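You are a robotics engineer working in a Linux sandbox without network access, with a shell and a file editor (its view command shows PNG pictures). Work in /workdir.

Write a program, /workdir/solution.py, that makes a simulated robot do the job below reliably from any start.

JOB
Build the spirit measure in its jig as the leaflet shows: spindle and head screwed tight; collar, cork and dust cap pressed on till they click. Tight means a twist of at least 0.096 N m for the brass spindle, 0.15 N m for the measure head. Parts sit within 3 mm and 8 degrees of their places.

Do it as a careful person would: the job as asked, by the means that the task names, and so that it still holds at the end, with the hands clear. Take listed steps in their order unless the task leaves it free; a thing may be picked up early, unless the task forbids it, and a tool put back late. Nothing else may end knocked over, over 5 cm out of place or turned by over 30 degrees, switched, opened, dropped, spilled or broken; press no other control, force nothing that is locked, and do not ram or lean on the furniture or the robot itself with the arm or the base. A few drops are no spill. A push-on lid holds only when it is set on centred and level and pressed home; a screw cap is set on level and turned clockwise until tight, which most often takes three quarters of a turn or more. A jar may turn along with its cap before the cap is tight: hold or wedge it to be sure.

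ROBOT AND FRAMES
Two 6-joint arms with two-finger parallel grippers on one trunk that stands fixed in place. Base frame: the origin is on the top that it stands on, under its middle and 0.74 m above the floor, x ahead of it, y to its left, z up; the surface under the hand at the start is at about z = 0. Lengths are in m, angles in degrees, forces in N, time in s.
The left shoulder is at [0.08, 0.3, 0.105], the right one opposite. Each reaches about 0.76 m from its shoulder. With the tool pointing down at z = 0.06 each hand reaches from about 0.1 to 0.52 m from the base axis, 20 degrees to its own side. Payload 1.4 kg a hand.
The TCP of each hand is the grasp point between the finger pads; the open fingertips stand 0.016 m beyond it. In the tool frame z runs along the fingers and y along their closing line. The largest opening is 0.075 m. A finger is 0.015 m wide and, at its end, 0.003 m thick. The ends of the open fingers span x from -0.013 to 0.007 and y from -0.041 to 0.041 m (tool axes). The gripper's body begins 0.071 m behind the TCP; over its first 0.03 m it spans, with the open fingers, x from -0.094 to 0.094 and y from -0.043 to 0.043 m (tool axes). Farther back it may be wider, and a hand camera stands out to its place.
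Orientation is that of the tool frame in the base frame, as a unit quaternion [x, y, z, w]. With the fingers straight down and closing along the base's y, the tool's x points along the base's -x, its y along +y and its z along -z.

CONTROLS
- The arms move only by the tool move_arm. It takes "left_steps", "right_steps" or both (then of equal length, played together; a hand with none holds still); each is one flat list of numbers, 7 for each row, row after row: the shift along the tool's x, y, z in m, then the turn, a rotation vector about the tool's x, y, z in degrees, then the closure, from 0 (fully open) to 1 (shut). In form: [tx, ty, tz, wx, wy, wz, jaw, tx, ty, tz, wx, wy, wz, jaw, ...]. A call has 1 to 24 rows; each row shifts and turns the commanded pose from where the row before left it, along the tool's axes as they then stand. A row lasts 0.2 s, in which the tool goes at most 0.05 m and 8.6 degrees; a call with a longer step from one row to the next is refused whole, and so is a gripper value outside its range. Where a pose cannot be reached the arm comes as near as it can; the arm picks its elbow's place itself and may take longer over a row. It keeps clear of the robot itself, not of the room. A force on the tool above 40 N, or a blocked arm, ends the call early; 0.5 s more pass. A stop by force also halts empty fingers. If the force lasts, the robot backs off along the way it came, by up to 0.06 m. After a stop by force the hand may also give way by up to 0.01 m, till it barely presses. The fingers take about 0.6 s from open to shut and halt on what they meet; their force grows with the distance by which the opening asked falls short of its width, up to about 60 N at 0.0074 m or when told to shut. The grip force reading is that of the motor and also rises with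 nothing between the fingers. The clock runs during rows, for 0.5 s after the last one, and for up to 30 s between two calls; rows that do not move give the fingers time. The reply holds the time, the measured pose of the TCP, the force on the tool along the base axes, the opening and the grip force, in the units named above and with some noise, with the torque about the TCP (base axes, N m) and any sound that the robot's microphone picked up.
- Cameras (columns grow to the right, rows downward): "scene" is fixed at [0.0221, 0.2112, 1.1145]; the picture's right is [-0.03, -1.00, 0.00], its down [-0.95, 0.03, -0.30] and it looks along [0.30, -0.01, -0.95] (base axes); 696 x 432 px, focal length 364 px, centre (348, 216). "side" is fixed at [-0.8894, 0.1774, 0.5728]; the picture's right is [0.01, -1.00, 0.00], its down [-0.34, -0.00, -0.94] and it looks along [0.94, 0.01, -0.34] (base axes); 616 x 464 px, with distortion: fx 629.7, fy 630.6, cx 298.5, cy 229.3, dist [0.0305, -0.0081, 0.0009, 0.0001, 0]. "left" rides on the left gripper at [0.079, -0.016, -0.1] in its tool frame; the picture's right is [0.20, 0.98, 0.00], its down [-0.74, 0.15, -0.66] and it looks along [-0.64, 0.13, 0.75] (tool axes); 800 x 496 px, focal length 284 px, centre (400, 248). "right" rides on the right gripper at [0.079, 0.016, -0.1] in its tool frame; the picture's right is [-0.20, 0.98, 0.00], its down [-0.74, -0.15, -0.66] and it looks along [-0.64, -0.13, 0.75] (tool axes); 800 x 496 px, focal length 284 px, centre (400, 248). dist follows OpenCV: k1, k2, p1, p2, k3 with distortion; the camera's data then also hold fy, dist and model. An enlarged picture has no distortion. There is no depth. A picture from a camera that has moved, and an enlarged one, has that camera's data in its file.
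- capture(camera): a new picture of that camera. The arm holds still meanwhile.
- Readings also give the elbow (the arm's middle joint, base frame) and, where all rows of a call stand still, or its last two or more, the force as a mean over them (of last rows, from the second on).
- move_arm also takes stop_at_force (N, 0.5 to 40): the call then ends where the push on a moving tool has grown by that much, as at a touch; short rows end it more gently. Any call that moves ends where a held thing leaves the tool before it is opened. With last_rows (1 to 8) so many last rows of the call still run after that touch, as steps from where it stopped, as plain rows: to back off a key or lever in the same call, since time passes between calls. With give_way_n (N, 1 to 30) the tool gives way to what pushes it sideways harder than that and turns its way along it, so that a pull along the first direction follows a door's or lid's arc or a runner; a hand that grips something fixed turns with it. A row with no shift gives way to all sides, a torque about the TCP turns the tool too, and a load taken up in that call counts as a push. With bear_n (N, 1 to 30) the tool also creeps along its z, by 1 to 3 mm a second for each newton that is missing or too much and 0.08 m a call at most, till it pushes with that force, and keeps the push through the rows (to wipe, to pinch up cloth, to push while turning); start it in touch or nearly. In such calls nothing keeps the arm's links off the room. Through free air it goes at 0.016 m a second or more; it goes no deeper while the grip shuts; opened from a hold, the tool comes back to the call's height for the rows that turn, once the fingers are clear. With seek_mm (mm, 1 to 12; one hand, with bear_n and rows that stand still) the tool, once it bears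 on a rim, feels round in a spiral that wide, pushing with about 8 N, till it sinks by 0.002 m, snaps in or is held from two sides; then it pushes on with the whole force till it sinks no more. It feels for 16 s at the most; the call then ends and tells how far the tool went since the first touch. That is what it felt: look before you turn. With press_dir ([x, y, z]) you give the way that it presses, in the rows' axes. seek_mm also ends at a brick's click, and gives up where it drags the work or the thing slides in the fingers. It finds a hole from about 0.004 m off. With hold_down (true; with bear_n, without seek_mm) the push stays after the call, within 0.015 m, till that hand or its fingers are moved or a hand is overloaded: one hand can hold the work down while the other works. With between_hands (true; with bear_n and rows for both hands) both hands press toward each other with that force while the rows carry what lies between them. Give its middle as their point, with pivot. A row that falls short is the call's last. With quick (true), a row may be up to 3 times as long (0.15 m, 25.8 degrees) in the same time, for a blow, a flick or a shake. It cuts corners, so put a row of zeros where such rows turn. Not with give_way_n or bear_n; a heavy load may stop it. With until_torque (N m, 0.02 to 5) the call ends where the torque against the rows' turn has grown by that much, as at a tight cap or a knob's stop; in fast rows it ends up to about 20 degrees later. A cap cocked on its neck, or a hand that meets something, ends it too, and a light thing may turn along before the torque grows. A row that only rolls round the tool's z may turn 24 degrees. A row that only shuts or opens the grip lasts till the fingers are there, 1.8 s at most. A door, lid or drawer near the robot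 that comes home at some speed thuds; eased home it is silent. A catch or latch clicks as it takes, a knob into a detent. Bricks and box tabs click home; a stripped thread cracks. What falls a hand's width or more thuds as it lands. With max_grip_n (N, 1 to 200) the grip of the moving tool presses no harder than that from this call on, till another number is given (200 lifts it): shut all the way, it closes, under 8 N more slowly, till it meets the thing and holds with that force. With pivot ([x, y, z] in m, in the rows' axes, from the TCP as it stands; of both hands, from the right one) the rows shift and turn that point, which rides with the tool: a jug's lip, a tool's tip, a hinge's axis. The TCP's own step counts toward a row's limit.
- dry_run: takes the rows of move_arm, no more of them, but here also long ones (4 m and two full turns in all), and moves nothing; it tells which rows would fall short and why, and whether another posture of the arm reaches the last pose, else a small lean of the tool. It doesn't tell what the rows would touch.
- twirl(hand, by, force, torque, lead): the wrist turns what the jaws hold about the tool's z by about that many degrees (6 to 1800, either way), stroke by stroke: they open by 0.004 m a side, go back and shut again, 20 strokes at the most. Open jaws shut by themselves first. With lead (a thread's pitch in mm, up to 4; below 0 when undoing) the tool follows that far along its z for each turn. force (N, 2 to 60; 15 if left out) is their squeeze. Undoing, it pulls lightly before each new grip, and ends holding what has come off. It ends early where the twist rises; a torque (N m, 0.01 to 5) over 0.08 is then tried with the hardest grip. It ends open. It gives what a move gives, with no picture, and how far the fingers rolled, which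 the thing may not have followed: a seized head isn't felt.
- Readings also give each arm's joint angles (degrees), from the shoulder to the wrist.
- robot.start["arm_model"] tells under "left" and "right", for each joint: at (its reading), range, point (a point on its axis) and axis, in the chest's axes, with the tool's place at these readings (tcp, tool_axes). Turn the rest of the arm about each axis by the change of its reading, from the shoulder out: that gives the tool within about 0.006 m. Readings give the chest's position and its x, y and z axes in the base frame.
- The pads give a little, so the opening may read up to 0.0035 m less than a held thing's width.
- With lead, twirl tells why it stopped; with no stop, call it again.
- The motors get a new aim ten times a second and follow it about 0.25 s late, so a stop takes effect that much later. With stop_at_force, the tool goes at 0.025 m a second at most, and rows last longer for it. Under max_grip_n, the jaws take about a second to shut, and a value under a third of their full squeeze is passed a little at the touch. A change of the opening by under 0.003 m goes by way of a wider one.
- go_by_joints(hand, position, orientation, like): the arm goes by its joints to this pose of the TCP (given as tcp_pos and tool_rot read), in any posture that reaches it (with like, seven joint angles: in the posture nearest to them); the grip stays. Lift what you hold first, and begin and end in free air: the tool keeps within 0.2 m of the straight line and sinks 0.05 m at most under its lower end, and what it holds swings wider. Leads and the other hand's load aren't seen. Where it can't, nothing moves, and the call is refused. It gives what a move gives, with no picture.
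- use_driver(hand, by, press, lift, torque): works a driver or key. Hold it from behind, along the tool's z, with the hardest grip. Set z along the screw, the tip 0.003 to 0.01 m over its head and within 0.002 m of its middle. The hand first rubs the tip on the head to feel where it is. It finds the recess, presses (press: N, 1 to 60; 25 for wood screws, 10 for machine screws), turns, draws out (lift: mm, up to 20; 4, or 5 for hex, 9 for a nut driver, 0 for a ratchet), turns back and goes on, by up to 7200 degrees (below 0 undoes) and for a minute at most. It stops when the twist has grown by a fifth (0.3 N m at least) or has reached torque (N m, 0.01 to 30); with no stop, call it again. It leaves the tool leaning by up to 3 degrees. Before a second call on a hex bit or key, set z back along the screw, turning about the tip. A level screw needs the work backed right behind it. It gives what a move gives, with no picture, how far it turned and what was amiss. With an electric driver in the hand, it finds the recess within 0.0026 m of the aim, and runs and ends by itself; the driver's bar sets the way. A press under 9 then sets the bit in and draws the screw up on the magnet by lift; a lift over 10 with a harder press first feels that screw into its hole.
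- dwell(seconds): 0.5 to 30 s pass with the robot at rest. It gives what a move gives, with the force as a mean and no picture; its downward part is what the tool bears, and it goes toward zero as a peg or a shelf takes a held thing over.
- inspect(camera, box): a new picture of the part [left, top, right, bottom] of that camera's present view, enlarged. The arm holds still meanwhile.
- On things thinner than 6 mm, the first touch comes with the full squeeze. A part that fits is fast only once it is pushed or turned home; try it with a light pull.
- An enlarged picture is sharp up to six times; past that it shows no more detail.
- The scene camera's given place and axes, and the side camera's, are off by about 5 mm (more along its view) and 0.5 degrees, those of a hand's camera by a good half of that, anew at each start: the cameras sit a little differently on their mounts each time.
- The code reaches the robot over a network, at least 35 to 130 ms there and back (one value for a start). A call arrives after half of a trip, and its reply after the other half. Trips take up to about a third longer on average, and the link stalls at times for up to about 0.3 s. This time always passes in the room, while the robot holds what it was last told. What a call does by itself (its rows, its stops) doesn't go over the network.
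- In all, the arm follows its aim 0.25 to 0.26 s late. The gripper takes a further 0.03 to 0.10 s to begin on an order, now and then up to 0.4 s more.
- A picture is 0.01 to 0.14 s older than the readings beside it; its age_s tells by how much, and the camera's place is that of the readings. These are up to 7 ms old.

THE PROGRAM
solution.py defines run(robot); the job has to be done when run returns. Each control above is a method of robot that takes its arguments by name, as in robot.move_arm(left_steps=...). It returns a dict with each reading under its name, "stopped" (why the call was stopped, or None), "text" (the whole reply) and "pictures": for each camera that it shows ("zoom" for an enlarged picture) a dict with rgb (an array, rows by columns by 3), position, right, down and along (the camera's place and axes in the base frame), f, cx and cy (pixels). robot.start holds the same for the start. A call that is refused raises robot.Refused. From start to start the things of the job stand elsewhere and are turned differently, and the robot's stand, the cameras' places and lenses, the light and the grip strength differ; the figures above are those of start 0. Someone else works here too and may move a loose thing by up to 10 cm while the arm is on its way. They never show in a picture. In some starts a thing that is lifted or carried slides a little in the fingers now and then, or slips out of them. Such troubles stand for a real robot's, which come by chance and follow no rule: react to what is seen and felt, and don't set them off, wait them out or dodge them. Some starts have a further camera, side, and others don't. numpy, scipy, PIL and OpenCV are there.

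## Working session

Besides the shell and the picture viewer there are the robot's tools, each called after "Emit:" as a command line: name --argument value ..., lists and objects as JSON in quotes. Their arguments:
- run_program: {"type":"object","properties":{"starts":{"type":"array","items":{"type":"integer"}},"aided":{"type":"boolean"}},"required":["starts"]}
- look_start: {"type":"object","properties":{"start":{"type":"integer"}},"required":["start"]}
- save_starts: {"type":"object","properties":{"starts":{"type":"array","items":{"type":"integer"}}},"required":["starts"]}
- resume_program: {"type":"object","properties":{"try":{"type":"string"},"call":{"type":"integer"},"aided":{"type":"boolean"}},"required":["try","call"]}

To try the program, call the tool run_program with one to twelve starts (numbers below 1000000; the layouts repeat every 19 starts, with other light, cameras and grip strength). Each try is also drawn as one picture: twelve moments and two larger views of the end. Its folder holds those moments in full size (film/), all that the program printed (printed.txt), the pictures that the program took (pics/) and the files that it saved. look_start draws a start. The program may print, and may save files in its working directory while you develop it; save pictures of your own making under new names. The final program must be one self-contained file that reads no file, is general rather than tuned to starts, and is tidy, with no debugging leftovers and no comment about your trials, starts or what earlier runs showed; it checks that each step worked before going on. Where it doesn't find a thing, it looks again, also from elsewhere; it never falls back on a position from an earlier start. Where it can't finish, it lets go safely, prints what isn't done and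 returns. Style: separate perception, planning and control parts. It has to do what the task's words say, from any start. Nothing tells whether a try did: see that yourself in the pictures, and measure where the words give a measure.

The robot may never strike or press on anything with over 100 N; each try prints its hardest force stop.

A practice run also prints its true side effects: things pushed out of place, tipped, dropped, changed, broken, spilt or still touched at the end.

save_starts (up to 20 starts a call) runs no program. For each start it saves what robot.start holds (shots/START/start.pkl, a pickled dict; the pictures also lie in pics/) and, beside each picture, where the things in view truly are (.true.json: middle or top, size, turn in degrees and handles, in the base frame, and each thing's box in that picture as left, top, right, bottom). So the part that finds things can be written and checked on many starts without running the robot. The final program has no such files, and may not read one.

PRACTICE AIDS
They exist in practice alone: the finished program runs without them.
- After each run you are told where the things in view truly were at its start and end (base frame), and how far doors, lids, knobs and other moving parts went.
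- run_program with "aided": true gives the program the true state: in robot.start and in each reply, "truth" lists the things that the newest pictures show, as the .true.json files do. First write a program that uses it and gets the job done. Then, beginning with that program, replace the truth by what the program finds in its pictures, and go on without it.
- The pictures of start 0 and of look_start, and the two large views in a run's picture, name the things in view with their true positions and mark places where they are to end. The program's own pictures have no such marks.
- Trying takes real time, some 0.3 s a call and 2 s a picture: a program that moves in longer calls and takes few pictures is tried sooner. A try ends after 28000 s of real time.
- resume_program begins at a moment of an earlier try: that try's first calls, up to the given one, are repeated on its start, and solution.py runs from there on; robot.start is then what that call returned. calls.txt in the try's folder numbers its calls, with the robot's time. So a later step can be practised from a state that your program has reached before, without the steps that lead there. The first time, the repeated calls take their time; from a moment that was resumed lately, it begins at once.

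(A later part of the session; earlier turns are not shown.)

```bash
cd /workdir; cat sol/e_find.py sol/f_jig.py sol/g_calib.py
```

```text
# Colours as log(red / green), log(blue / green) and log brightness, all less the table's: for each
# material one or more rows of three means and three standard deviations.
TABLE_COLOUR = np.array([0.075, -0.15, 5.05])
COLOURS = {
    'table': [(0, 0, 0, .02, .025, .2), (0, 0, -.5, .03, .04, .3)],
    'paper': [(-.02, .09, .2, .02, .025, .18)],
    'blue': [(-.45, .56, -.9, .2, .14, .45)],
    'wood': [(.3, -.25, -.55, .08, .1, .3)],
    'black': [(-.05, .15, -1.7, .06, .07, .45)],
    'steel': [(-.03, .12, -.3, .035, .06, .45)],
    'chrome': [(-.04, .14, -.3, .035, .06, .5)],
    'glass': [(-.12, .1, -.3, .04, .05, .25)],
    'brass': [(.22, -.9, -.6, .1, .35, .45)],
    'yellow': [(.16, -1.1, -.3, .07, .4, .35)],
    'copper': [(.6, -.55, -.6, .2, .3, .45)],
    'cork': [(.25, -.2, -.5, .12, .15, .35)],
    'red': [(1.1, .1, -.8, .3, .15, .3)],
    'green': [(-.8, -.35, -.9, .25, .15, .3)],
}


class Colours:
    """For each pixel of a view, how much it looks like each material rather than like the table."""

    def __init__(self, view, blind=None):
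        self.view = view
        self.seen = np.ones(view.rgb.shape[:2], np.float32) if blind is None else 1 - blind.astype(np.float32)
        light = np.log(cv2.GaussianBlur(view.rgb, (0, 0), 0.7) + 6)
        features = np.dstack([light[..., 0] - light[..., 1], light[..., 2] - light[..., 1], light.mean(2)])
        self.features = features - self._table_colour(features).astype(np.float32)
        self._table = self._density('table')
        self._maps = {'table': self._table / (self._table + 6)}

    def _table_colour(self, features):
        samples = features[::4, ::4][self.seen[::4, ::4] > 0]
        colour = TABLE_COLOUR
        for width in (.06, .05, .04, .03, .02, .02):
            weights = np.exp(-0.5 * (((samples - colour) / [width, width, .3]) ** 2).sum(1))
            colour = (weights @ samples + colour) / (weights.sum() + 1)
        return colour

    def _density(self, material):
        total = 0
        for row in np.array(COLOURS[material], np.float32):
            distance = (((self.features - row[:3]) / row[3:]) ** 2).sum(2)
            total = total + (1 + distance / 12) ** -7.5 / (15.7 * row[3:].prod() * len(COLOURS[material]))
        return total

    def likeness(self, material):
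        if material not in self._maps:
            density = self._density(material)
            self._maps[material] = density / (density + 0.5 * self._table + 0.1 + 0.003 * density.max())
        return self._maps[material]


def level_grid(half_x, half_y, height, step):
    x, y = np.meshgrid(np.linspace(-half_x, half_x, int(2 * half_x / step) + 1),
                       np.linspace(-half_y, half_y, int(2 * half_y / step) + 1))
    return np.stack([x.ravel(), y.ravel(), np.full(x.size, height)], 1)


def level_border(half_x, half_y, height, step):
    grid = level_grid(half_x, half_y, height, step)
    return grid[(abs(grid[:, 0]) > half_x - 1e-6) | (abs(grid[:, 1]) > half_y - 1e-6)]


def leaflet_face(across, up):
    """Points of the leaflet's leaning board; across in metres, up as a share of its height."""
    across, up = (a.ravel() for a in np.meshgrid(across, up))
    return np.stack([across, -0.09 + 0.16 * up, 0.26 * up], 1)


# A pattern lists (points, material, weight, level): a point adds weight * (likeness - level).
JIG_PATTERN = [(level_grid(.061, .036, .004, .017), 'blue', 1.0, .5),
               (level_border(.072, .047, .004, .014), 'blue', -0.7, .0),
               (level_border(.08, .055, 0, .02), 'table', 0.7, .6)]
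LEAFLET_PATTERN = [(leaflet_face(np.linspace(-.2, .2, 11), np.linspace(.33, .95, 6)), 'paper', 1.0, .3),
                   (leaflet_face(np.linspace(-.2, .06, 8), [.04, .18]), 'paper', 1.0, .3),
                   (leaflet_face([.09, .103, .167, .18], [.06, .13, .2]), 'blue', 2.0, .2),
                   (leaflet_face([-.225, .225], np.linspace(.05, .95, 8)), 'paper', -0.5, .0),
                   (level_grid(.2, 0, 0, .04) + [0, -.107, 0], 'table', 1.5, .6)]
REST_PATTERN = [(level_grid(.072, 0, .01, .006) + [0, side * .011, 0], 'wood', 1.0, .2) for side in (-1, 1)] + \
               [(level_grid(0, .027, .004, .006) + [side * .068, 0, 0], 'wood', 1.0, .2) for side in (-1, 1)]


def pattern_scores(sights, pattern, places):
    """How well the pattern matches at each (x, y, yaw), as a share of a perfect match in one view."""
    cos, sin = np.cos(places[:, 2:]), np.sin(places[:, 2:])
    scores, perfect = np.zeros(len(places)), 0.0
    for points, material, weight, level in pattern:
        x, y, z = points.T
        perfect += len(points) * max(weight, 0) * (1 - level)
        for colours in sights:
            gain = (colours.likeness(material) - level) * colours.seen * weight
            for k in range(0, len(places), 8000):
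                part = slice(k, k + 8000)
                world = np.stack(np.broadcast_arrays(places[part, :1] + cos[part] * x - sin[part] * y,
                                                     places[part, 1:2] + sin[part] * x + cos[part] * y, z), -1)
                scores[part] += sample(gain, colours.view.pixels(world)).sum(1)
    return scores / perfect


def find_pattern(sights, pattern, spots, yaws, step):
    """The best level pose of a pattern near any of the spots, and its score."""
    if not len(spots):
        return None, 0.0
    places = np.c_[np.repeat(spots[:, :2], len(yaws), 0), np.tile(yaws, len(spots))]
    best = places[np.argmax(pattern_scores(sights, pattern, places))]
    around = np.stack(np.meshgrid(*[np.arange(-2, 3)] * 3), -1).reshape(-1, 3) * [step, step, yaws[1] - yaws[0]]
    for size in (0.5, 0.25, 0.25, 0.12, 0.06):
        places = best + around * size
        scores = pattern_scores(sights, pattern, places)
        best = places[np.argmax(scores)]
    return upright([best[0], best[1], 0], best[2]), scores.max()


def work_area(step, around=None, reach=None):
    """A grid over the part of the table where things may stand, or over a disc of it."""
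    if around is None:
        return level_grid(0.46, 0.78, 0, step) + [0.4, 0, 0]
    grid = level_grid(reach, reach, 0, step)
    return grid[np.linalg.norm(grid, axis=1) <= reach] + [around[0], around[1], 0]


def spots_showing(sights, materials, spots, height, radius):
    """Those spots that have one of the materials within the radius in some view."""
    keep = np.zeros(len(spots), bool)
    for colours in sights:
        view = colours.view
        like = np.max([colours.likeness(m) for m in materials], 0) * colours.seen
        distance = cv2.distanceTransform((like < 0.6).astype(np.uint8), cv2.DIST_L2, 3)
        points = spots + UP * height
        pixels = view.pixels(points)
        inside = view.shows(pixels) & (view.depths(points) > 0.03)
        column, row = pixels[inside].astype(int).T
        keep[inside] |= distance[row, column] <= radius * view.focal / view.depths(points[inside])
    return spots[keep]


def find_jig(sights, around=None, reach=None):
    spots = spots_showing(sights, ['blue'], work_area(8 * MM, around, reach), 10 * MM, 8 * MM)
    pose, score = find_pattern(sights, JIG_PATTERN, spots, np.arange(0, 180, 10) * DEG, 8 * MM)
    return pose if score > 0.45 else None


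def find_leaflet(sights, jig):
    """The leaflet, which stands off one of the jig's long sides and faces it."""
    found = []
    for away in (jig[:3, 1], -jig[:3, 1]):
        spots = work_area(15 * MM, jig[:3, 3] + 0.3 * away, 0.18)
        yaws = np.arctan2(-away[0], away[1]) + np.arange(-25, 26, 5) * DEG
        found.append(find_pattern(sights, LEAFLET_PATTERN, spots, yaws, 15 * MM))
    pose, score = max(found, key=lambda option: option[1])
    return pose if score > 0.3 else None


def find_rest(sights, around=None, reach=None):
    spots = spots_showing(sights, ['wood'], work_area(6 * MM, around, reach), 10 * MM, 14 * MM)
    pose, score = find_pattern(sights, REST_PATTERN, spots, np.arange(0, 180, 6) * DEG, 6 * MM)
    return pose if score > 0.25 else None


def fit_jig(view, guess, others, doubt):
    """The jig's pose in a hand camera's view, from a guess that may be off by doubt."""
    red, _, blue = np.moveaxis(cv2.GaussianBlur(view.rgb, (0, 0), 1.0), 2, 0)
    blueness = np.clip(((blue - red) / (blue + red + 8) + 0.05) / 0.3, 0, 1)
    plate = np.vstack([level_border(*Jig.HALF, z, 0.04) for z in (0, Jig.THICKNESS)])
    coarse, scale = 4, view.focal / view.depths(guess[:3, 3])
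    pad = int(doubt * scale / coarse) + 1
    small = cv2.resize(blueness, None, fx=1 / coarse, fy=1 / coarse, interpolation=cv2.INTER_AREA)
    stencil = np.zeros_like(small)
    cv2.fillConvexPoly(stencil, cv2.convexHull((view.pixels(apply(guess, plate)) / coarse).astype(np.int32)), 1)
    match = cv2.matchTemplate(np.pad(small - 0.4, pad), stencil, cv2.TM_CCORR)
    shift = (np.array(cv2.minMaxLoc(match)[3]) - pad) * coarse / scale
    spread = np.repeat([doubt / 2, doubt / 0.6], 3)
    fit = fit_outline(view.showing(np.dstack([blueness * 120] * 3)), Jig(near_edges=True), guess, spread, others,
                      reach=doubt / 4, start=shifted(guess, view.pose[:3, :2] @ shift))
    beside_blue = view.gated(cv2.dilate(blueness, np.ones((5, 5))) > 0.6)
    return fit_outline(beside_blue, Jig(), guess, spread, others, reach=2.0 * MM, start=fit.pose)



def spread_in(axes, body, deviations):
    """The covariance, as a twist of the body, of deviations along and about other axes."""
    turn = np.kron(np.eye(2), body[:3, :3].T @ axes[:3, :3])
    return turn @ np.diag(np.square(deviations)) @ turn.T


def best_fit(view, shape, guess, spread, others, search):
    """The better of a fit that starts at the guess and one that seeks the body around it."""
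    near = fit_outline(view, shape, guess, spread, others)
    if near.support > 0.7:
        return near
    sought = fit_outline(view, shape, guess, spread, others, search=search)
    return sought if sought.support > near.support + 0.05 else near


def standing_spread(name, doubt):
    """How far off a part that stands on the table or on the rest may be."""
    return np.diag(np.square([doubt, doubt, 1.5 * MM, 0.6 * DEG, 0.6 * DEG, 6 * DEG if SHAPES[name].bar is not None else 0.1 * DEG]))


def fit_held(view, name, tool, held, others, doubt):
    """The pose of a part between the fingers, which centre it and leave it free in their plane."""
    guess = tool @ held
    spread = spread_in(tool, guess, [doubt, 0.3 * MM, doubt, 0.5 * DEG, doubt / 0.04, 0.7 * DEG])
    if SHAPES[name].bar is not None:
        spread[5, 5] += (3 * DEG) ** 2
    return best_fit(view, SHAPES[name], guess, spread, others, 4 * doubt)


def centred(held, name):
    """A held part's pose once the fingers have drawn its axis into their middle plane."""
    axis = unit(held[:3, 2] * [1, 0, 1])
    turn = twist(np.r_[np.zeros(3), np.cross(held[:3, 2], axis)])
    return frame(turn[:3, :3] @ held[:3, :3], held[:3, 3] * [1, 0, 1])

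class Calibration:
    """Where the hands truly are, learned from the pictures that their cameras take of the jig.

    A true joint angle is the motor's plus an offset, a bend under the arm's weight and a play that
    depends on the way the joint last turned. A small twist of the tool takes up the rest.
    """
    EXPECTED = np.r_[np.zeros(6), np.array([0, .05, .06, .4, .4, 0, -.15, 0, 0, -.1, -.15, -.15]) * DEG, np.zeros(6)]
    SPREAD = np.r_[np.array([3, 3, 3, 3, 3, 5, .01, .04, .06, .35, .3, .01, .12, .03, .03, .1, .12, .12]) * DEG,
                   np.full(3, 0.8 * MM), np.full(3, 0.25 * DEG)]
    JOINT_NOISE = np.array([.08, .04, .04, .12, .12, .15]) * DEG

    def __init__(self):
        self.values = {hand: self.EXPECTED.copy() for hand in SIDES}
        self.jig = self._first_jig = None
        self._sightings = []

    def set_rough_jig(self, pose):
        self.jig = self._first_jig = pose

    def count(self, hand):
        return sum(sighting[0] == hand for sighting in self._sightings)

    def play(self, hand):
        return self.values[hand][12:18]

    def _correction(self, hand, joints, sense):
        values = self.values[hand]
        return values[:6] + values[6:12] * Chain(hand, joints).gravity_torques() + values[12:18] * sense

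    def chain(self, hand, joints, sense):
        chain = Chain(hand, joints + self._correction(hand, joints, sense))
        chain.tool = chain.tool @ twist(self.values[hand][18:])
        return chain

    def motor_joints(self, hand, pose, slack=0.0):
        """The motor angles for a true tool pose, or None if the arm cannot take it."""
        true = joints_for(hand, pose @ inverse(twist(self.values[hand][18:])))
        if true is None:
            return None
        joints = true - self._correction(hand, true - self.values[hand][:6], 0.0)
        return joints if np.all((joints > LOWEST - slack) & (joints < HIGHEST + slack)) else None

    def learn(self, hand, joints, sense, fit):
        """Takes in a fit of the jig that was made with the arm at these motor angles."""
        seen = inverse(self.chain(hand, joints, sense).tool) @ fit.pose
        self._sightings.append((hand, joints, sense, seen, fit.covariance))
        DATA.append(('sighting', hand, joints, sense, seen, fit.covariance, self._first_jig))
        for _ in range(3):
            self._improve()

    def _improve(self):
        hands, size = list(SIDES), len(self.EXPECTED)
        jig_off = np.r_[(self.jig - self._first_jig)[:2, 3], wrap(yaw_of(self.jig) - yaw_of(self._first_jig))]
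        weights = np.r_[self.SPREAD, self.SPREAD, 8 * MM, 8 * MM, 1.5 * DEG] ** -2
        information = np.diag(weights)
        pull = -weights * np.concatenate([self.values[hand] - self.EXPECTED for hand in hands] + [jig_off])
        turn = np.kron(np.eye(2), self.jig[:3, :3])
        for hand, joints, sense, seen, covariance in self._sightings:
            chain = self.chain(hand, joints, sense)
            placed = chain.tool @ seen
            miss = turn @ untwist(inverse(self.jig) @ placed)
            by_joint, axes = chain.jacobian(placed[:3, 3]), chain.tool[:3, :3]
            by_tool = np.block([[axes, np.cross(axes.T, placed[:3, 3] - chain.tool[:3, 3]).T], [0 * axes, axes]])
            slopes, first = np.zeros((6, len(weights))), hands.index(hand) * size
            slopes[:, first:first + size] = np.hstack([by_joint, by_joint * chain.gravity_torques(),
                                                       by_joint * sense, by_tool])
            slopes[[0, 1, 5], [-3, -2, -1]] = -1
            weight = np.linalg.inv(2 * turn @ covariance @ turn.T + by_joint * self.JOINT_NOISE ** 2 @ by_joint.T
                                   + np.diag(np.repeat([0.15 * MM, 0.05 * DEG], 3) ** 2))
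            information += slopes.T @ weight @ slopes
            pull -= slopes.T @ weight @ miss
        step = np.linalg.solve(information, pull)
        for k, hand in enumerate(hands):
            self.values[hand] = self.values[hand] + step[k * size:(k + 1) * size]
        self.jig = upright(self.jig[:3, 3] + [step[-3], step[-2], 0], yaw_of(self.jig) + step[-1])
```

```bash
cd /workdir; cat sol/h_plan.py sol/i_carry.py
```

```text
# ======================================================================================
# Planning
# ======================================================================================

def hand_spheres(hand, opening):
    """Spheres (x, y, z, radius) in the tool frame that cover the fingers, the gripper and its camera."""
    spheres = []
    for back in np.array([0, 8, 16, 24, 33, 42, 51, 60, 68, 80]) * MM:
        width, thickness = (np.interp(back, Fingers.BACK, v) for v in (Fingers.WIDTH, Fingers.THICKNESS))
        radius = min(thickness / 2, 8 * MM)
        for x in np.linspace(radius, width - radius, int(width / max(7 * MM, 1.5 * radius)) + 2):
            for y in {radius, thickness - radius}:
                spheres += [(Fingers.EDGE - x, side * (opening / 2 + y), FINGERTIP - radius - back, radius)
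                            for side in (-1, 1)]
    spheres += [(x, y, -.088, .018) for x in np.linspace(-.09, .005, 5) for y in (-.035, 0, .035)]
    spheres += [(-.044, 0, z, .045) for z in (-.12, -.15)] + [(-.044, 0, z, .058) for z in (-.18, -.23)]
    spheres += [(x, -.016 * SIDES[hand], -.103, r) for x, r in ((.08, .02), (.05, .012), (.02, .012))]
    return np.array(spheres)


def load_spheres(shape, pose):
    """Spheres that cover a held part, whose pose is given in the tool frame."""
    around = np.array([rot_z(a)[:, 0] for a in np.arange(8) * np.pi / 4])
    points = [around * (shape.radius - 3 * MM) + UP * 3 * MM, [UP * (shape.height - 3 * MM)]]
    if shape.bar is not None:
        points.append([[x, 0, 3 * MM] for x in np.linspace(-1, 1, 9) * shape.extent])
    points = apply(pose, np.vstack(points))
    return np.c_[points, np.full(len(points), 3 * MM)]


def link_spheres(chain):
    """Spheres that cover the upper arm and the forearm."""
    t = np.linspace(0, 1, 7)[:, None]
    points = np.vstack([chain.points[k] + (chain.points[k + 1] - chain.points[k]) * t for k in (1, 2)])
    return np.c_[points, np.repeat([.045, .06], 7)]


def moved_spheres(pose, spheres):
    return np.c_[apply(pose, spheres[:, :3]), spheres[:, 3]]


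def outside(*excess):
    """The distance from a box-like body, given how far a point is beyond each pair of its faces."""
    excess = np.array(excess)
    return np.linalg.norm(np.maximum(excess, 0), axis=0) + np.minimum(excess.max(0), 0)


def box_distance(points, pose, half_x, half_y, top):
    x, y, z = apply(inverse(pose), points).T
    return outside(abs(x) - half_x, abs(y) - half_y, z - top)


def part_distance(points, shape, pose):
    x, y, z = apply(inverse(pose), points).T
    foot = shape.corners[shape.corners[:, 0] > 0.85 * shape.radius, 1].max()
    stem = shape.corners[shape.corners[:, 1] >= min(foot + 1 * MM, shape.height), 0].max()
    radial = np.hypot(x, y)
    distance = np.minimum(outside(radial - shape.radius, z - foot, -z), outside(radial - stem, z - shape.height, -z))
    if shape.bar is not None:
        distance = np.minimum(distance, box_distance(points, pose, shape.bar[0], shape.bar[1], shape.bar[3]))
    return distance


class Room:
    """What stands where, and how far a set of spheres keeps from it."""
    FAR = 0.04
    WALL = 0.47    # from the jig, which is bolted to the bench, toward the leaflet

    def __init__(self, calibration):
        self.calibration = calibration
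        self.leaflet = self.rest = None
        self.loose = {}
        self.built = {}
        self.arms = {}

    @property
    def jig(self):
        return self.calibration.jig

    def bodies(self, ignore=()):
        """The (shape, pose) of every part that is loose or in the jig."""
        poses = {**self.loose, **{name: self.jig @ pose for name, pose in self.built.items()}}
        return [(SHAPES[name], pose) for name, pose in poses.items() if name not in ignore]

    def distances(self, spheres, ignore=()):
        """For each sphere its distance from the nearest thing that stands on the table."""
        points = spheres[:, :3]
        found = [np.full(len(points), 1.0), np.hypot(points[:, 0], points[:, 1]) - 0.055]
        found += [box_distance(points, upright(arm_base(hand) * [1, 1, 0]), .04, .105, .01) for hand in SIDES]
        if self.leaflet is not None:
            x, y, z = apply(inverse(self.leaflet), points).T
            found.append(outside(abs(x) - 0.225, (-0.1 - y) * 0.852 + z * 0.524, z - 0.27, y - 0.13))
            backward = self.jig[:3, 1] * np.sign(self.jig[:3, 1] @ self.leaflet[:3, 1])
            found.append(self.WALL - (points - self.jig[:3, 3]) @ backward)
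        if self.jig is not None and 'jig' not in ignore:
            found += [box_distance(points, self.jig, *Jig.HALF, Jig.BOLT[2]),
                      box_distance(points, self.jig, *Jig.BLOCK[:2], Jig.TOP)]
        if self.rest is not None and 'rest' not in ignore:
            found.append(box_distance(points, self.rest, .077, .032, REST_HEIGHT))
        low, high = points.min(0) - 0.17, points.max(0) + 0.17
        found += [part_distance(points, shape, pose) for shape, pose in self.bodies(ignore)
                  if np.all((pose[:3, 3] > low) & (pose[:3, 3] < high + 0.05))]
        return np.min(found, 0) - spheres[:, 3]

    def clearance(self, hand, pose, spheres, ignore=(), slack=0.0):
        """How far the arm keeps from everything with its tool at the pose; -1 if out of reach."""
        joints = self.calibration.motor_joints(hand, pose, slack)
        if joints is None:
            return -1.0
        links, tool = link_spheres(Chain(hand, joints)), moved_spheres(pose, spheres)
        bulk = tool[tool[:, 3] > 7 * MM]
        found = [self.distances(np.vstack([tool, links[8:]]), ignore).min(), self.FAR,
                 2 * (bulk[:, 2] - bulk[:, 3]).min(),
                 gap(bulk, np.vstack([links[:5], np.r_[arm_base(hand) * [1, 1, .4], .05]]))]
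        found += [gap(np.vstack([bulk, links]), other) - 0.02 for name, other in self.arms.items() if name != hand]
        return min(found)


def gap(some, others):
    """The least distance between two sets of spheres."""
    return (np.linalg.norm(some[:, None, :3] - others[:, :3], axis=2) - some[:, 3:] - others[:, 3]).min()


def stance_of(hand, pose):
    """A tool pose as distance and bearing from the arm's base, height, turn off that bearing, and tilt."""
    x, y, _ = pose[:3, 3] - arm_base(hand)
    heading, tilt = heading_and_tilt(pose)
    bearing = np.arctan2(y, x)
    return np.array([np.hypot(x, y), bearing, pose[2, 3], wrap(heading - bearing), tilt])


def pose_of(hand, stance):
    distance, bearing, height, turn, tilt = stance
    position = arm_base(hand) * [1, 1, 0] + rot_z(bearing)[:, 0] * distance + UP * height
    return tool_pose(position, bearing + turn, tilt)


def stance_path(hand, stances, step=32 * MM, turn=6 * DEG):
    """Poses through the stances in steps that fit into one row each."""
    poses = []
    for a, b in zip(stances, stances[1:]):
        distance, bearing, height, twisting, tilt = b - a
        length = np.linalg.norm([distance, bearing * max(a[0], b[0]), height])
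        count = int(np.ceil(max(length / step, np.hypot(bearing + twisting, tilt) / turn) - 0.02))
        poses += [pose_of(hand, a + (b - a) * k / count) for k in range(1, count + 1)]
    return poses


def straight_path(start, goal, step):
    move = untwist(inverse(start) @ goal)
    count = max(1, int(np.ceil(max(np.linalg.norm(move[:3]) / step, np.linalg.norm(move[3:]) / (5 * DEG)))))
    return [start @ twist(move * k / count) for k in range(1, count + 1)]


def raised(room, hand, stance, height, distance):
    """The nearest stance within reach that is at least that high and at most that far out."""
    for nearer in (0, .03, .06, .1):
        for straighten in (1, .5, 0):
            for more_tilt in np.arange(0, 56, 5) * DEG:
                other = np.array([min(stance[0], distance) - nearer, stance[1], max(stance[2], height),
                                  stance[3] * straighten, stance[4] + more_tilt])
                joints = room.calibration.motor_joints(hand, pose_of(hand, other))
                if joints is not None and joints[3] < 81 * DEG and joints[2] > 28 * DEG:
                    return other
    return stance


def tilted_into_reach(room, hand, pose):
    """The pose, tilted about the fingertips by as little as keeps the wrist off its end."""
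    tip = frame(None, apply(pose, UP * FINGERTIP))
    for axis in (pose[:3, 1], rot_z(stance_of(hand, pose)[1])[:, 1]):
        for more_tilt in np.arange(0, 40, 1.0) * DEG:
            other = tip @ twist(np.r_[0, 0, 0, -axis * more_tilt]) @ inverse(tip) @ pose
            if room.calibration.motor_joints(hand, other) is not None:
                return other
    return pose


def plan_route(room, hand, start, goal, spheres):
    """Poses that lead through free air from the start to the goal, as low and direct as is safe."""
    a, b = stance_of(hand, start), stance_of(hand, goal)
    at_start, at_goal = (room.clearance(hand, pose_of(hand, s), spheres, slack=np.pi) for s in (a, b))
    best, best_margin = None, -12 * MM
    slack = (3.5 if room.calibration.motor_joints(hand, start) is not None else 7) * DEG
    for height, distance in ((0, 9), (.1, 9), (.125, 9), (.15, 9), (.1, .3), (.18, 9), (.15, .3), (.21, 9),
                             (.15, .22), (.24, 9), (.21, .3), (.24, .22), (.3, .3)):
        via = [raised(room, hand, s, h, d) for s, h, d in
               ((a, height, 9), (a, height, distance), (b, height, distance), (b, height, 9))] if height else []
        poses, margin = stance_path(hand, [a, *via, b]) or [goal], 1.0
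        for pose, following in zip(poses, poses[1:] + [goal]):
            for probe in (pose, pose @ twist(untwist(inverse(pose) @ following) / 2)):
                wanted = min(20 * MM, *(least - 2 * MM + 0.3 * np.linalg.norm((probe - end)[:3, 3])
                                        for least, end in ((max(at_start, -0.1), start), (max(at_goal, -0.03), goal))))
                margin = min(margin, room.clearance(hand, probe, spheres, slack=slack) - wanted)
            if margin <= best_margin:
                break
        if margin >= 0:
            return poses
        if margin > best_margin:
            best, best_margin = poses, margin
    if best is None:
        raise Failure(f'the {hand} hand has no free way')
    return best


def parking_pose(room, hand):
    """A folded pose, turned away from the other arm as far as the room allows."""
    spheres = hand_spheres(hand, FULL_OPENING)
    poses = [pose_of(hand, [distance, SIDES[hand] * bearing * DEG, .13, 0, 0])
             for bearing in (75, 55, 95, 35, 15, -5, -25) for distance in (.2, .15)]
    return max(poses, key=lambda pose: room.clearance(hand, pose, spheres))


def viewing_poses(room, hand, target, ranges):
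    """Free poses whose tool points at the target from one of the ranges."""
    spheres, bearing = hand_spheres(hand, FULL_OPENING), stance_of(hand, frame(None, target))[1]
    poses = [tool_pose(target, bearing + turn * DEG, tilt * DEG) @ frame(None, -UP * distance)
             for turn in (0, -25, 25, -50, 50, -75, 75) for tilt in (0, 15, 30, 45, 58) for distance in ranges]
    return [pose for pose in poses if pose[2, 3] > 0.11 and room.clearance(hand, pose, spheres) > 0.035]


def calibration_poses(room, hand, count):
    """Views of the jig from postures that differ as much as they can."""
    poses = viewing_poses(room, hand, room.jig[:3, 3], (.12, .15, .19, .24, .3))
    if not poses:
        return []
    joints = np.array([room.calibration.motor_joints(hand, pose) for pose in poses]) * [1.5, 1, 1, 1, 1, .6]
    distances = np.array([np.linalg.norm((pose - room.jig)[:3, 3]) for pose in poses])
    chosen = [int(np.argmin(abs(joints[:, 4]) + abs(joints[:, 5]) + 8 * abs(distances - 0.17)))]
    while len(chosen) < min(count, len(poses)):
        novelty = np.linalg.norm(joints[:, None] - joints[chosen], axis=2).min(1)
        chosen.append(int(np.argmax(novelty / (0.1 + distances))))
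    return [poses[k] for k in chosen[:1] + sorted(chosen[1:], key=lambda k: joints[k, 5])]



def stack_top(room):
    return max([Jig.TOP] + [pose[2, 3] + SHAPES[name].height for name, pose in room.built.items()])


def grasp_pose(name, part, heading, tilt):
    """The tool's pose on a standing part. The more it tilts, the nearer to their corner the pads take it."""
    corner = part[:3, 3] + UP * STEPS[name].grip * MM
    corner -= rot_z(heading)[:, 0] * Fingers.EDGE * max(0.0, 1 - tilt / (45 * DEG))
    return tool_pose(corner, heading, tilt) @ frame(None, (-Fingers.EDGE, 0, -FINGERTIP))


def wide_opening(name):
    """The opening with which the fingers pass a part."""
    return min(STEPS[name].width * MM + 18 * MM, FULL_OPENING)


@dataclass
class Grasp:
    """A way to take a part from the table or to put it there; retreat leads from it into free air."""
    hand: str
    heading: float
    tilt: float
    pose: np.ndarray
    retreat: np.ndarray
    cost: float

    @property
    def hover(self):
        return shifted(self.pose, self.retreat)


def posture_cost(room, hand, pose):
    """Grows as the wrist turns and as the joints near their ends."""
    joints = room.calibration.motor_joints(hand, pose, np.pi)
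    near_end = np.maximum(0, 1 - np.minimum(joints - LOWEST, HIGHEST - joints) / (10 * DEG))
    return 0.5 * (joints[4] ** 2 + joints[5] ** 2) + (near_end ** 2).sum()


def plan_grasp(room, hand, name, part, heading, tilt):
    """The grasp with that heading and tilt, or None if there is no room for it."""
    pose, spheres = grasp_pose(name, part, heading, tilt), hand_spheres(hand, wide_opening(name))
    ignore = (name, 'rest') if part[2, 3] > REST_HEIGHT / 2 else (name,)
    clearance = room.clearance(hand, pose, spheres, ignore)
    if clearance < 3 * MM:
        return None
    rise = max(SHAPES[name].height - STEPS[name].grip * MM + 22 * MM, 50 * MM)
    for slant in dict.fromkeys((0.0, tilt / 2, tilt)):
        retreat = (UP - rot_z(heading)[:, 0] * np.tan(slant)) * rise
        retreat *= min(1, 0.09 / np.linalg.norm(retreat))
        least = min(room.clearance(hand, shifted(pose, retreat * share), spheres, ignore) for share in (.25, .5, 1))
        if least >= 3 * MM:
            tight = max(0, 1 - min(least, clearance) / (20 * MM))
            cost = posture_cost(room, hand, pose) + 3 * tight ** 2 + slant
            return Grasp(hand, heading, tilt, pose, retreat, cost)
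    return None


def grasps(room, hand, name, part, tilt):
    """All grasps of a standing part with that tilt, best first."""
    bearing = stance_of(hand, part)[1]
    found = (plan_grasp(room, hand, name, part, bearing + turn * DEG, tilt) for turn in range(-90, 91, 15))
    return sorted((grasp for grasp in found if grasp), key=lambda grasp: grasp.cost)


@dataclass
class Fitting:
    """The yaw at which a held part goes down the jig's axis, and how far it can be turned from there."""
    yaw: float
    stroke: float
    cost: float


def plan_fitting(room, hand, name, held):
    """The best way to bring a part that is held so into the jig, or None."""
    step, spheres = STEPS[name], hand_spheres(hand, wide_opening(name))

    def cost_at(yaw):
        poses = [upright(room.jig[:3, 3] + UP * height, yaw) @ inverse(held)
                 for height in (stack_top(room) + 8 * MM, step.seat * MM)]
        clearance = min(room.clearance(hand, pose, spheres, ('jig', name, *room.built)) for pose in poses)
        if clearance < 8 * MM:
            return np.inf
        return posture_cost(room, hand, poses[0]) + 3 * max(0, 1 - clearance / (25 * MM)) ** 2

    ahead = stance_of(hand, room.jig)[1] - heading_and_tilt(inverse(held))[0]
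    if step.action == 'screw':
        yaws = ahead + np.arange(-90, 91, 15) * DEG
        costs = [cost_at(yaw) for yaw in yaws]
        options = [Fitting(yaws[j], yaws[j] - yaws[i], max(costs[i:j + 1]) / 4 + 3 / (yaws[j] - yaws[i]) - 1.3)
                   for i in range(len(yaws)) for j in range(i + 4, len(yaws))]
    elif SHAPES[name].bar is not None:
        options = [Fitting(yaw, 0.0, cost_at(yaw)) for yaw in yaw_of(room.jig) + np.array([0, np.pi])]
    else:
        options = [Fitting(yaw, 0.0, cost_at(yaw)) for yaw in ahead + np.arange(-60, 61, 20) * DEG]
    return min((option for option in options if option.cost < np.inf), key=lambda option: option.cost, default=None)


def plan_direct(room, name, part, hands):
    """The best grasp from which the part can go straight into the jig, or None."""
    options = []
    for hand in hands:
        for rank, tilt in enumerate(np.array(STEPS[name].tilts) * DEG):
            for grasp in grasps(room, hand, name, part, tilt)[:None if SHAPES[name].bar is not None else 1]:
                fitting = plan_fitting(room, hand, name, inverse(grasp.pose) @ part)
                if fitting is not None:
                    far = stance_of(hand, room.jig)[0]
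                    options.append((grasp.cost + fitting.cost + 0.4 * rank + 3 * far, grasp))
    return min(options, key=lambda option: option[0], default=(0, None))[1]


def free_spots(room, name, margin):
    """Places on the table, near the jig and clear of everything, where a part may be put down."""
    spots = work_area(0.03, room.jig[:3, 3], 0.3)
    spots = spots[spots[:, 0] > 0.1]
    spheres = np.c_[spots + UP * 5 * MM, np.full(len(spots), SHAPES[name].extent)]
    return spots[room.distances(spheres, (name,)) > margin]


def plan_relay(room, name, hands):
    """A grasp of a loose part and one for putting it down where it can be taken into the jig."""
    part = room.loose[name]
    takes = []
    for hand in hands:
        for tilt in np.array([10, 0, 20, 30, 40, 50, 58, 65]) * DEG:
            takes += [(grasp.cost + 2 * tilt ** 2, grasp) for grasp in grasps(room, hand, name, part, tilt)[:1]]
    builder = min(hands, key=lambda hand: stance_of(hand, room.jig)[0])
    for _, take in sorted(takes, key=lambda option: option[0]):
        for margin in (45 * MM, 25 * MM):
            spots = free_spots(room, name, margin)
            reaches = np.array([np.linalg.norm((spots - arm_base(hand))[:, :2], axis=1) for hand in (take.hand, builder)])
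            order = np.argsort(abs(reaches[0] - 0.3 - 0.25 * take.tilt) + 2 * abs(reaches[1] - 0.3)
                               + 0.3 * np.linalg.norm(spots - part[:3, 3], axis=1))
            for spot in spots[order[:25]]:
                for put in grasps(room, take.hand, name, upright(spot), take.tilt)[:1]:
                    placed = upright(spot, yaw_of(part) + put.heading - take.heading)
                    if plan_direct(room, name, placed, hands):
                        return take, put
    raise Failure(f'no hand can bring the {name} to the jig')
```

```bash
cd /workdir; cat sol/j_arm.py sol/l_survey.py
```

```text
# ======================================================================================
# Control
# ======================================================================================

class Friction:
    """By how much an arm's joints trail their command. It grows with the load and is learned on the way."""
    WIDTH = np.array([.56, .56, .56, 1.27, 1.24, 1.02]) * DEG
    WIDTH_PER_TORQUE = np.array([0, .132, .132, .33, .33, 0]) * DEG
    SAG_PER_TORQUE = np.array([0, -.03, -.025, -.05, 0, 0]) * DEG
    PULSE_START = np.array([.08, 0, -.16, -.24, -.06, -.17]) * DEG
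    PULSE_GAIN = np.array([.53, .9, .76, .6, .64, .57])

    def __init__(self, hand):
        self.hand, self.sag, self.width, self.local = hand, np.zeros(6), self.WIDTH.copy(), np.zeros((2, 6))

    def lead(self, joints, way):
        """The command's lead over joints that turn the given way, from -1 through 0 to 1."""
        torques = Chain(self.hand, joints).gravity_torques()
        return self.sag + self.SAG_PER_TORQUE * torques + way * (self.width + self.WIDTH_PER_TORQUE * abs(torques))

    def pulse(self, joints, change, way):
        """The lead which, kept up for two rows, turns resting joints by a small change."""
        excess = np.minimum(abs(change) / self.PULSE_GAIN, abs(change) + 0.5 * DEG)
        return self.lead(joints, way) + way * (self.PULSE_START + self.local[(way > 0) * 1, range(6)] + excess)

    def learn_move(self, way, short):
        short = np.clip(short, -DEG, DEG) * abs(way)
        self.sag, self.width = self.sag + 0.08 * short, self.width + 0.12 * short * way
        self.local *= 0.7

    def learn_pulse(self, way, short):
        short = np.clip(short * way, -0.4 * DEG, 0.4 * DEG) / self.PULSE_GAIN
        self.local[(way > 0) * 1, range(6)] += 0.45 * short
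        self.local[(way <= 0) * 1, range(6)] += 0.15 * short


class Arm:
    """One arm, moved in true poses. It leads its sticky joints by as much as they trail."""

    def __init__(self, robot, hand, room):
        self.robot, self.hand, self.room, self.calibration = robot, hand, room, room.calibration
        self.joints, self.sense = read_joints(hand, robot.start), np.zeros(6)
        self.opening = robot.start[hand + '_gripper_width']
        self.load, self.sounds = None, []
        self.friction = Friction(hand)
        self.command, self.closure = self.joints.copy(), 0.0
        self._commanded_pose, self._reading = read_pose(hand, robot.start), robot.start
        self._lens = robot.start['pictures'][hand]
        self.mount = self._given_mount = inverse(Chain(hand, self.joints).tool) @ camera_pose(self._lens)
        room.arms[hand] = self.bulk()

    # ---- state

    @property
    def chain(self):
        return self.calibration.chain(self.hand, self.joints, self.sense)

    @property
    def pose(self):
        return self.chain.tool

    @property
    def fingers(self):
        return Fingers(self.opening), self.pose

    def spheres(self):
        """The hand and its load in the tool frame."""
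        spheres = hand_spheres(self.hand, max(self.opening, FULL_OPENING * (1 - self.closure)))
        return spheres if self.load is None else np.vstack([spheres, load_spheres(*self.load)])

    def bulk(self):
        """The whole arm, coarsely, in the base frame."""
        tool = moved_spheres(self.pose, hand_spheres(self.hand, self.opening))
        return np.vstack([tool[tool[:, 3] > 7 * MM], link_spheres(self.chain)])

    def _note_joints(self, joints):
        self.sense, self.joints = sense_after(self.sense, joints - self.joints), joints

    def _take(self, reading):
        self._reading, self.opening = reading, reading[self.hand + '_gripper_width']
        self._note_joints(read_joints(self.hand, reading))
        for line in re.findall(r'heard: (.*)', reading['text']):
            self.sounds += re.findall(r'[a-z]+', line)

    # ---- pictures

    def look(self, points=None, margin=10 * MM):
        """A picture of the hand's camera, enlarged round the points if there are any."""
        if points is None:
            picture = self.robot.capture(camera=self.hand)['pictures'][self.hand]
        else:
            wide = View(self._lens, self.pose @ self.mount)
            picture = self.robot.inspect(camera=self.hand, box=zoom_box(wide, points, margin))['pictures']['zoom']
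        self._note_joints(joints_for(self.hand, camera_pose(picture) @ inverse(self._given_mount)))
        return View(picture, self.pose @ self.mount)

    # ---- rows

    def play(self, commands, opening=None, **options):
        """Plays a row for each set of commanded motor angles, and then one that sets the opening."""
        commands = np.clip(commands, LOWEST - 3.5 * DEG, HIGHEST + 3.5 * DEG)
        rows, pose = [], self._commanded_pose
        for joints in commands:
            move = untwist(inverse(pose) @ Chain(self.hand, joints).tool)
            count = int(max(np.linalg.norm(move[:3]) / 0.048, np.linalg.norm(move[3:]) / (8.4 * DEG))) + 1
            for following in [pose @ twist(move * k / count) for k in range(1, count + 1)]:
                step = np.round(untwist(inverse(pose) @ following), 9)
                rows.append([*step[:3], *np.degrees(step[3:]), self.closure])
                pose = following
        if opening is not None:
            self.set_opening(opening)
            rows.append([0] * 6 + [self.closure])
        self.command, self._commanded_pose = commands[-1], pose
        for first in range(0, len(rows), 24):
            steps = [float(value) for row in rows[first:first + 24] for value in row]
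            reading = self.robot.move_arm(**{self.hand + '_steps': steps}, **options)
            self._take(reading)
            if reading['stopped'] or 'out of reach' in reading['text']:
                self.resume()
                break
        if self.load is not None and ('left the tool' in str(reading['stopped']) or self.opening < 2.5 * MM):
            self.load = None
            raise Dropped(f'the {self.hand} hand lost its part')
        if reading['stopped']:
            raise Failure(f'the {self.hand} hand was stopped')

    def resume(self):
        """Commands the pose where the arm stands, after a call that left the command unknown."""
        self.command = np.clip(self.relaxed(), LOWEST - 3.5 * DEG, HIGHEST + 3.5 * DEG)
        self._commanded_pose = pose = Chain(self.hand, self.command).tool
        self._take(self.robot.go_by_joints(
            hand=self.hand, position=pose[:3, 3].tolist(), like=self._reading[self.hand + '_joint angles'],
            orientation=Rotation.from_matrix(pose[:3, :3]).as_quat().tolist()))

    def relaxed(self):
        """The command under which the arm stays where it is and pushes on nothing."""
        return self.joints + self.friction.lead(self.joints, 0)

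    def set_opening(self, opening):
        """Sets the opening that the next rows ask for."""
        self.closure = float(np.clip(1 - opening / FULL_OPENING, 0, 1))

    def open_to(self, opening):
        self.load = None
        self.play([self.relaxed()], opening)

    def shut(self, force):
        self.set_opening(0)
        self.play([self.command] * 2, max_grip_n=force)

    # ---- moves

    def joints_along(self, poses):
        """The motor angles from here through the poses, and the way that each joint last turns."""
        path, sense = [self.joints], self.sense
        for pose in poses:
            joints = self.calibration.motor_joints(self.hand, pose, 9 * DEG)
            if joints is None:
                raise Failure(f'the {self.hand} hand cannot reach that far')
            play = self.calibration.play(self.hand)
            sense = sense_after(sense, joints - play * sense - path[-1])
            path.append(joints - play * sense)
        path = np.array(path)
        return np.vstack([path[:-1], path[-1] + 0.3 * (path[-2] - path[-1]), path[-1]]), sense

    def commands_along(self, path):
        way = np.clip(np.diff(path, axis=0) / (0.04 * DEG), -1, 1)
        return [joints + self.friction.lead(joints, w) for joints, w in zip(path[1:], way)], way[-1]

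    def bearing(self, joints, point, force):
        """The extra lead with which the joints push at a point of the tool with a force."""
        chain = Chain(self.hand, joints)
        return chain.jacobian(apply(chain.tool, point))[:3].T @ force / STIFFNESS

    def follow(self, poses, free=True):
        """Goes through the poses, one row each, and comes to rest at the last."""
        path, sense = self.joints_along(poses)
        commands, way = self.commands_along(path)
        self.play([*commands, commands[-1], path[-1] + self.friction.lead(path[-1], 0)])
        self.sense, short = sense, path[-1] - self.joints
        if free and abs(short).max() < 2 * DEG:
            steady = (abs(path[-1] - path[max(0, len(path) - 6)]) > 1.5 * DEG) & (abs(way) == 1)
            self.friction.learn_move(way * steady, short)
            DATA.append(('move', self.hand, way * steady, short, path[-1] - path[-3]))
        elif free:
            note('SHORT', short / DEG)

    def travel(self, goal):
        """Goes to the goal by a free way."""
        self.follow(plan_route(self.room, self.hand, self.pose, goal, self.spheres()))

    def slide(self, goal, step=12 * MM, free=True):
        """Goes to the goal in a straight line."""
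        self.follow(straight_path(self.pose, goal, step), free)

    def withdraw(self, shift):
        """Draws the empty hand away in a straight line, tilting it where the wrist needs that."""
        poses = straight_path(self.pose, shifted(self.pose, shift), 12 * MM)
        self.follow([tilted_into_reach(self.room, self.hand, pose) for pose in poses])

    def nudge(self, change):
        """Turns joints by small angles with a short pulse, which friction does not swallow."""
        start, way = self.joints, np.sign(change) * (abs(change) > 0.06 * DEG)
        pulse = start + self.friction.pulse(start, change, way)
        self.play([pulse, pulse, self.relaxed() + change * abs(way)])
        self.friction.learn_pulse(way, start + change - self.joints)
        DATA.append(('nudge', self.hand, change, self.joints - start))

    def dip(self, point, depth):
        """Lowers or lifts a point of the tool by the shoulder alone, so that the other joints stay stuck."""
        chain, way = self.chain, np.eye(6)[1] * np.sign(depth)
        change = way * abs(depth / chain.jacobian(apply(chain.tool, point))[2, 1])
        start = self.joints + self.friction.lead(self.joints, way)
        commands = [start + change * share for share in (.35, .7, 1, 1)]
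        self.play([*commands, commands[-1] - way * 0.5 * DEG])

    def lean_on(self, point, force, rows=3):
        """Pushes at a point of the tool with a force, by commanding each joint to bear its share."""
        start, goal = self.command, self.relaxed() + self.bearing(self.joints, point, force)
        self.play([start + (goal - start) * (k + 1) / rows for k in range(rows)])

    def turn(self, poses, point, force):
        """Turns about the vertical through the poses while pushing; gives the torque that is then borne."""
        path, _ = self.joints_along(poses)
        commands, _ = self.commands_along(path)
        commands = [command + self.bearing(joints, point, force) for command, joints in zip(commands, path[1:])]
        self.play([*commands, commands[-1]])
        rates = (path[-1] - path[-3]) / abs(wrap(yaw_of(poses[-1]) - yaw_of(poses[-2])))
        note('lag', (path[-1] - self.joints) / DEG, rates)
        return STIFFNESS * (path[-1] - self.joints) @ rates

    def correction(self, goal, point, slack=1.0 * DEG):
        """The joint changes that take a point of the tool to where it is in the goal pose.

        Few joints are used where the orientation allows it, since each one that moves adds scatter.
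        """
        chain = self.chain
        here = apply(chain.tool, point)
        miss = np.r_[apply(goal, point) - here, untwist(goal @ inverse(chain.tool))[3:]]
        jacobian = chain.jacobian(here)
        for used in ([3, 4], [1, 3, 4], [1, 3, 4, 5], [0, 1, 3, 4, 5], [1, 2, 3, 4, 5]):
            weights = np.repeat([1 / (0.1 * MM), 1 / slack], 3)
            change = np.zeros(6)
            change[used] = np.linalg.lstsq(jacobian[:, used] * weights[:, None], miss * weights, rcond=None)[0]
            left = miss - jacobian @ change
            if np.linalg.norm(left[:3]) < 0.5 * MM and np.linalg.norm(left[3:]) < slack:
                break
        else:
            change = np.linalg.solve(jacobian.T @ jacobian + 1e-7 * np.eye(6), jacobian.T @ miss)
        way = np.sign(change) * (abs(change) > 0.08 * DEG)
        return change - self.calibration.play(self.hand) * (way - self.sense) * abs(way) * 0.5


def sense_after(sense, turn):
    """Where joints stand in their play, from -1 to 1, after the motors have turned."""
    return np.clip(sense + turn / (0.2 * DEG) * (abs(turn) > 0.05 * DEG), -1, 1)


def zoom_box(view, points, margin):
    """The part of a view, in its own proportions, that holds the points and a margin round them."""
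    points = np.reshape(points, (-1, 3))
    pixels = np.clip(view.pixels(points), 0, view.size)
    room = margin * view.focal / max(view.depths(points).min(), 0.05)
    share = np.clip(((np.ptp(pixels, axis=0) + 2 * room) / view.size).max(), 1 / 5.9, 0.95)
    half = view.size * share / 2
    middle = np.clip((pixels.min(0) + pixels.max(0)) / 2, half, view.size - half)
    return [int(round(v)) for v in (*(middle - half), *(middle + half))]


def blind_spots(view, groups):
    """The pixels of a view that are covered by groups of spheres."""
    mask = np.zeros(view.rgb.shape[:2], np.uint8)
    for spheres in groups:
        depths = view.depths(spheres[:, :3])
        for (x, y), depth, radius in zip(view.pixels(spheres[:, :3]), depths, spheres[:, 3]):
            if depth > 2 * radius and max(abs(x), abs(y)) < 9999:
                cv2.circle(mask, (int(x), int(y)), int(view.focal * radius / depth) + 2, 1, -1)
    return mask


def finger_mask(view, arm):
    """The pixels of a hand camera's view that its own fingers cover."""
    mask = np.zeros(view.rgb.shape[:2], np.uint8)
    for side in (-1, 1):
        sections = [[(Fingers.EDGE - x, side * (arm.opening / 2 + y), Fingers.TIP - back)
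                     for x in (0, width) for y in (0, thickness)]
                    for back, width, thickness in zip(Fingers.BACK, Fingers.WIDTH, Fingers.THICKNESS)]
        for lower, upper in zip(sections, sections[1:]):
            pixels = view.pixels(apply(arm.pose, lower + upper))
            cv2.fillConvexPoly(mask, cv2.convexHull(pixels.astype(np.int32)), 1)
    return cv2.dilate(mask, np.ones((5, 5), np.uint8))


class Lookout:
    """Takes the pictures from which the room and the arms' errors are learned."""
    JIG_CORNERS = level_border(.065, .04, .005, .065)

    def __init__(self, robot, room, arms):
        self.robot, self.room, self.arms = robot, room, arms

    def hand_sight(self, arm, points=None, margin=10 * MM):
        view = arm.look(points, margin)
        return Colours(view, finger_mask(view, arm))

    def scene_sight(self, zoom=1):
        """The scene camera's view, pieced together from enlarged tiles over the work area."""
        view = View(self.robot.capture(camera='scene')['pictures']['scene'])
        if zoom > 1:
            width, height = view.size
            mosaic = cv2.resize(view.rgb, None, fx=zoom, fy=zoom, interpolation=cv2.INTER_LINEAR)
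            wanted = view.pixels(work_area(0.04, self.room.jig[:3, 3], 0.48))
            for column, row in sorted({tuple(tile) for tile in (wanted[view.shows(wanted)] * zoom // view.size).astype(int)}):
                box = [int(v) // zoom for v in (column * width, row * height, (column + 1) * width, (row + 1) * height)]
                tile = self.robot.inspect(camera='scene', box=box)['pictures']['zoom']
                scale = view.focal * zoom / tile['f']
                x, y = view.centre * zoom - np.array([tile['cx'], tile['cy']]) * scale + (scale - 1) / 2
                cv2.warpAffine(np.asarray(tile['rgb'], np.float32), np.array([[scale, 0, x], [0, scale, y]]),
                               mosaic.shape[1::-1], mosaic, cv2.INTER_LINEAR, cv2.BORDER_TRANSPARENT)
            view = View(dict(rgb=mosaic, f=view.focal * zoom, cx=view.centre[0] * zoom, cy=view.centre[1] * zoom), view.pose)
        return Colours(view, blind_spots(view, [arm.bulk() * [1, 1, 1, 0.8] for arm in self.arms.values()]))

    def measure_mount(self, arm):
        """Finds where the hand's camera sits from how it sees the fingers."""
        tool, spread = inverse(arm.mount), np.repeat([3 * MM, 0.3 * DEG], 3)
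        for opening in (FULL_OPENING, 20 * MM, 45 * MM):
            arm.open_to(opening)
            tips = apply(arm.pose, [(0, y * (opening / 2 + 10 * MM), z) for y in (-1, 1) for z in (-.025, .015)])
            view, edges = arm.look(tips), FingerEdges(arm.opening)
            fit = fit_outline(view, edges, view.pose @ tool, spread, search=8 * MM)
            fit = fit_outline(view, edges, view.pose @ tool, spread, start=fit.pose)
            note('mount', arm.hand, fit.support, untwist(arm._given_mount @ inverse(view.pose) @ fit.pose) * 1000, view=view, bodies=[(edges, fit.pose)])
            if fit.support > 0.45:
                tool, spread = inverse(view.pose) @ fit.pose, fit.covariance * 1.5
                arm.mount = inverse(tool)
        return np.ndim(spread) == 2

    def sight_jig(self, arm):
        """Takes a picture of the jig and learns from it; False if the jig was not made out."""
        room, calibration = self.room, self.room.calibration
        first = calibration.count(arm.hand) == 0
        doubt = 50 * MM if first else 25 * MM
        view = arm.look(apply(room.jig, self.JIG_CORNERS), doubt * 0.8)
        fit = fit_jig(view, room.jig, [arm.fingers, *room.bodies()], doubt)
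        note('jig', arm.hand, fit.support, untwist(inverse(room.jig) @ fit.pose) * np.repeat([1000, 1 / DEG], 3), view=view, bodies=[(Jig(), fit.pose)])
        if fit.support < 0.48:
            return False
        calibration.learn(arm.hand, arm.joints, arm.sense, fit)
        return True

    def calibrate(self, arm):
        measured = False
        for count in (VIEWS, 2 * VIEWS):
            for pose in calibration_poses(self.room, arm.hand, count):
                arm.travel(pose)
                measured = measured or self.measure_mount(arm)
                if measured:
                    self.sight_jig(arm)
                if self.room.calibration.count(arm.hand) >= VIEWS:
                    return
        if self.room.calibration.count(arm.hand) < 2:
            raise Failure(f'the {arm.hand} hand could not find its bearings on the jig')

    def park(self, arm):
        arm.travel(parking_pose(self.room, arm.hand))
        self.room.arms[arm.hand] = arm.bulk()

    def find_fixtures(self, sights):
        room = self.room
        jig = find_jig(sights)
        if jig is not None:
            room.calibration.set_rough_jig(jig)
            room.leaflet = find_leaflet(sights, jig)
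```

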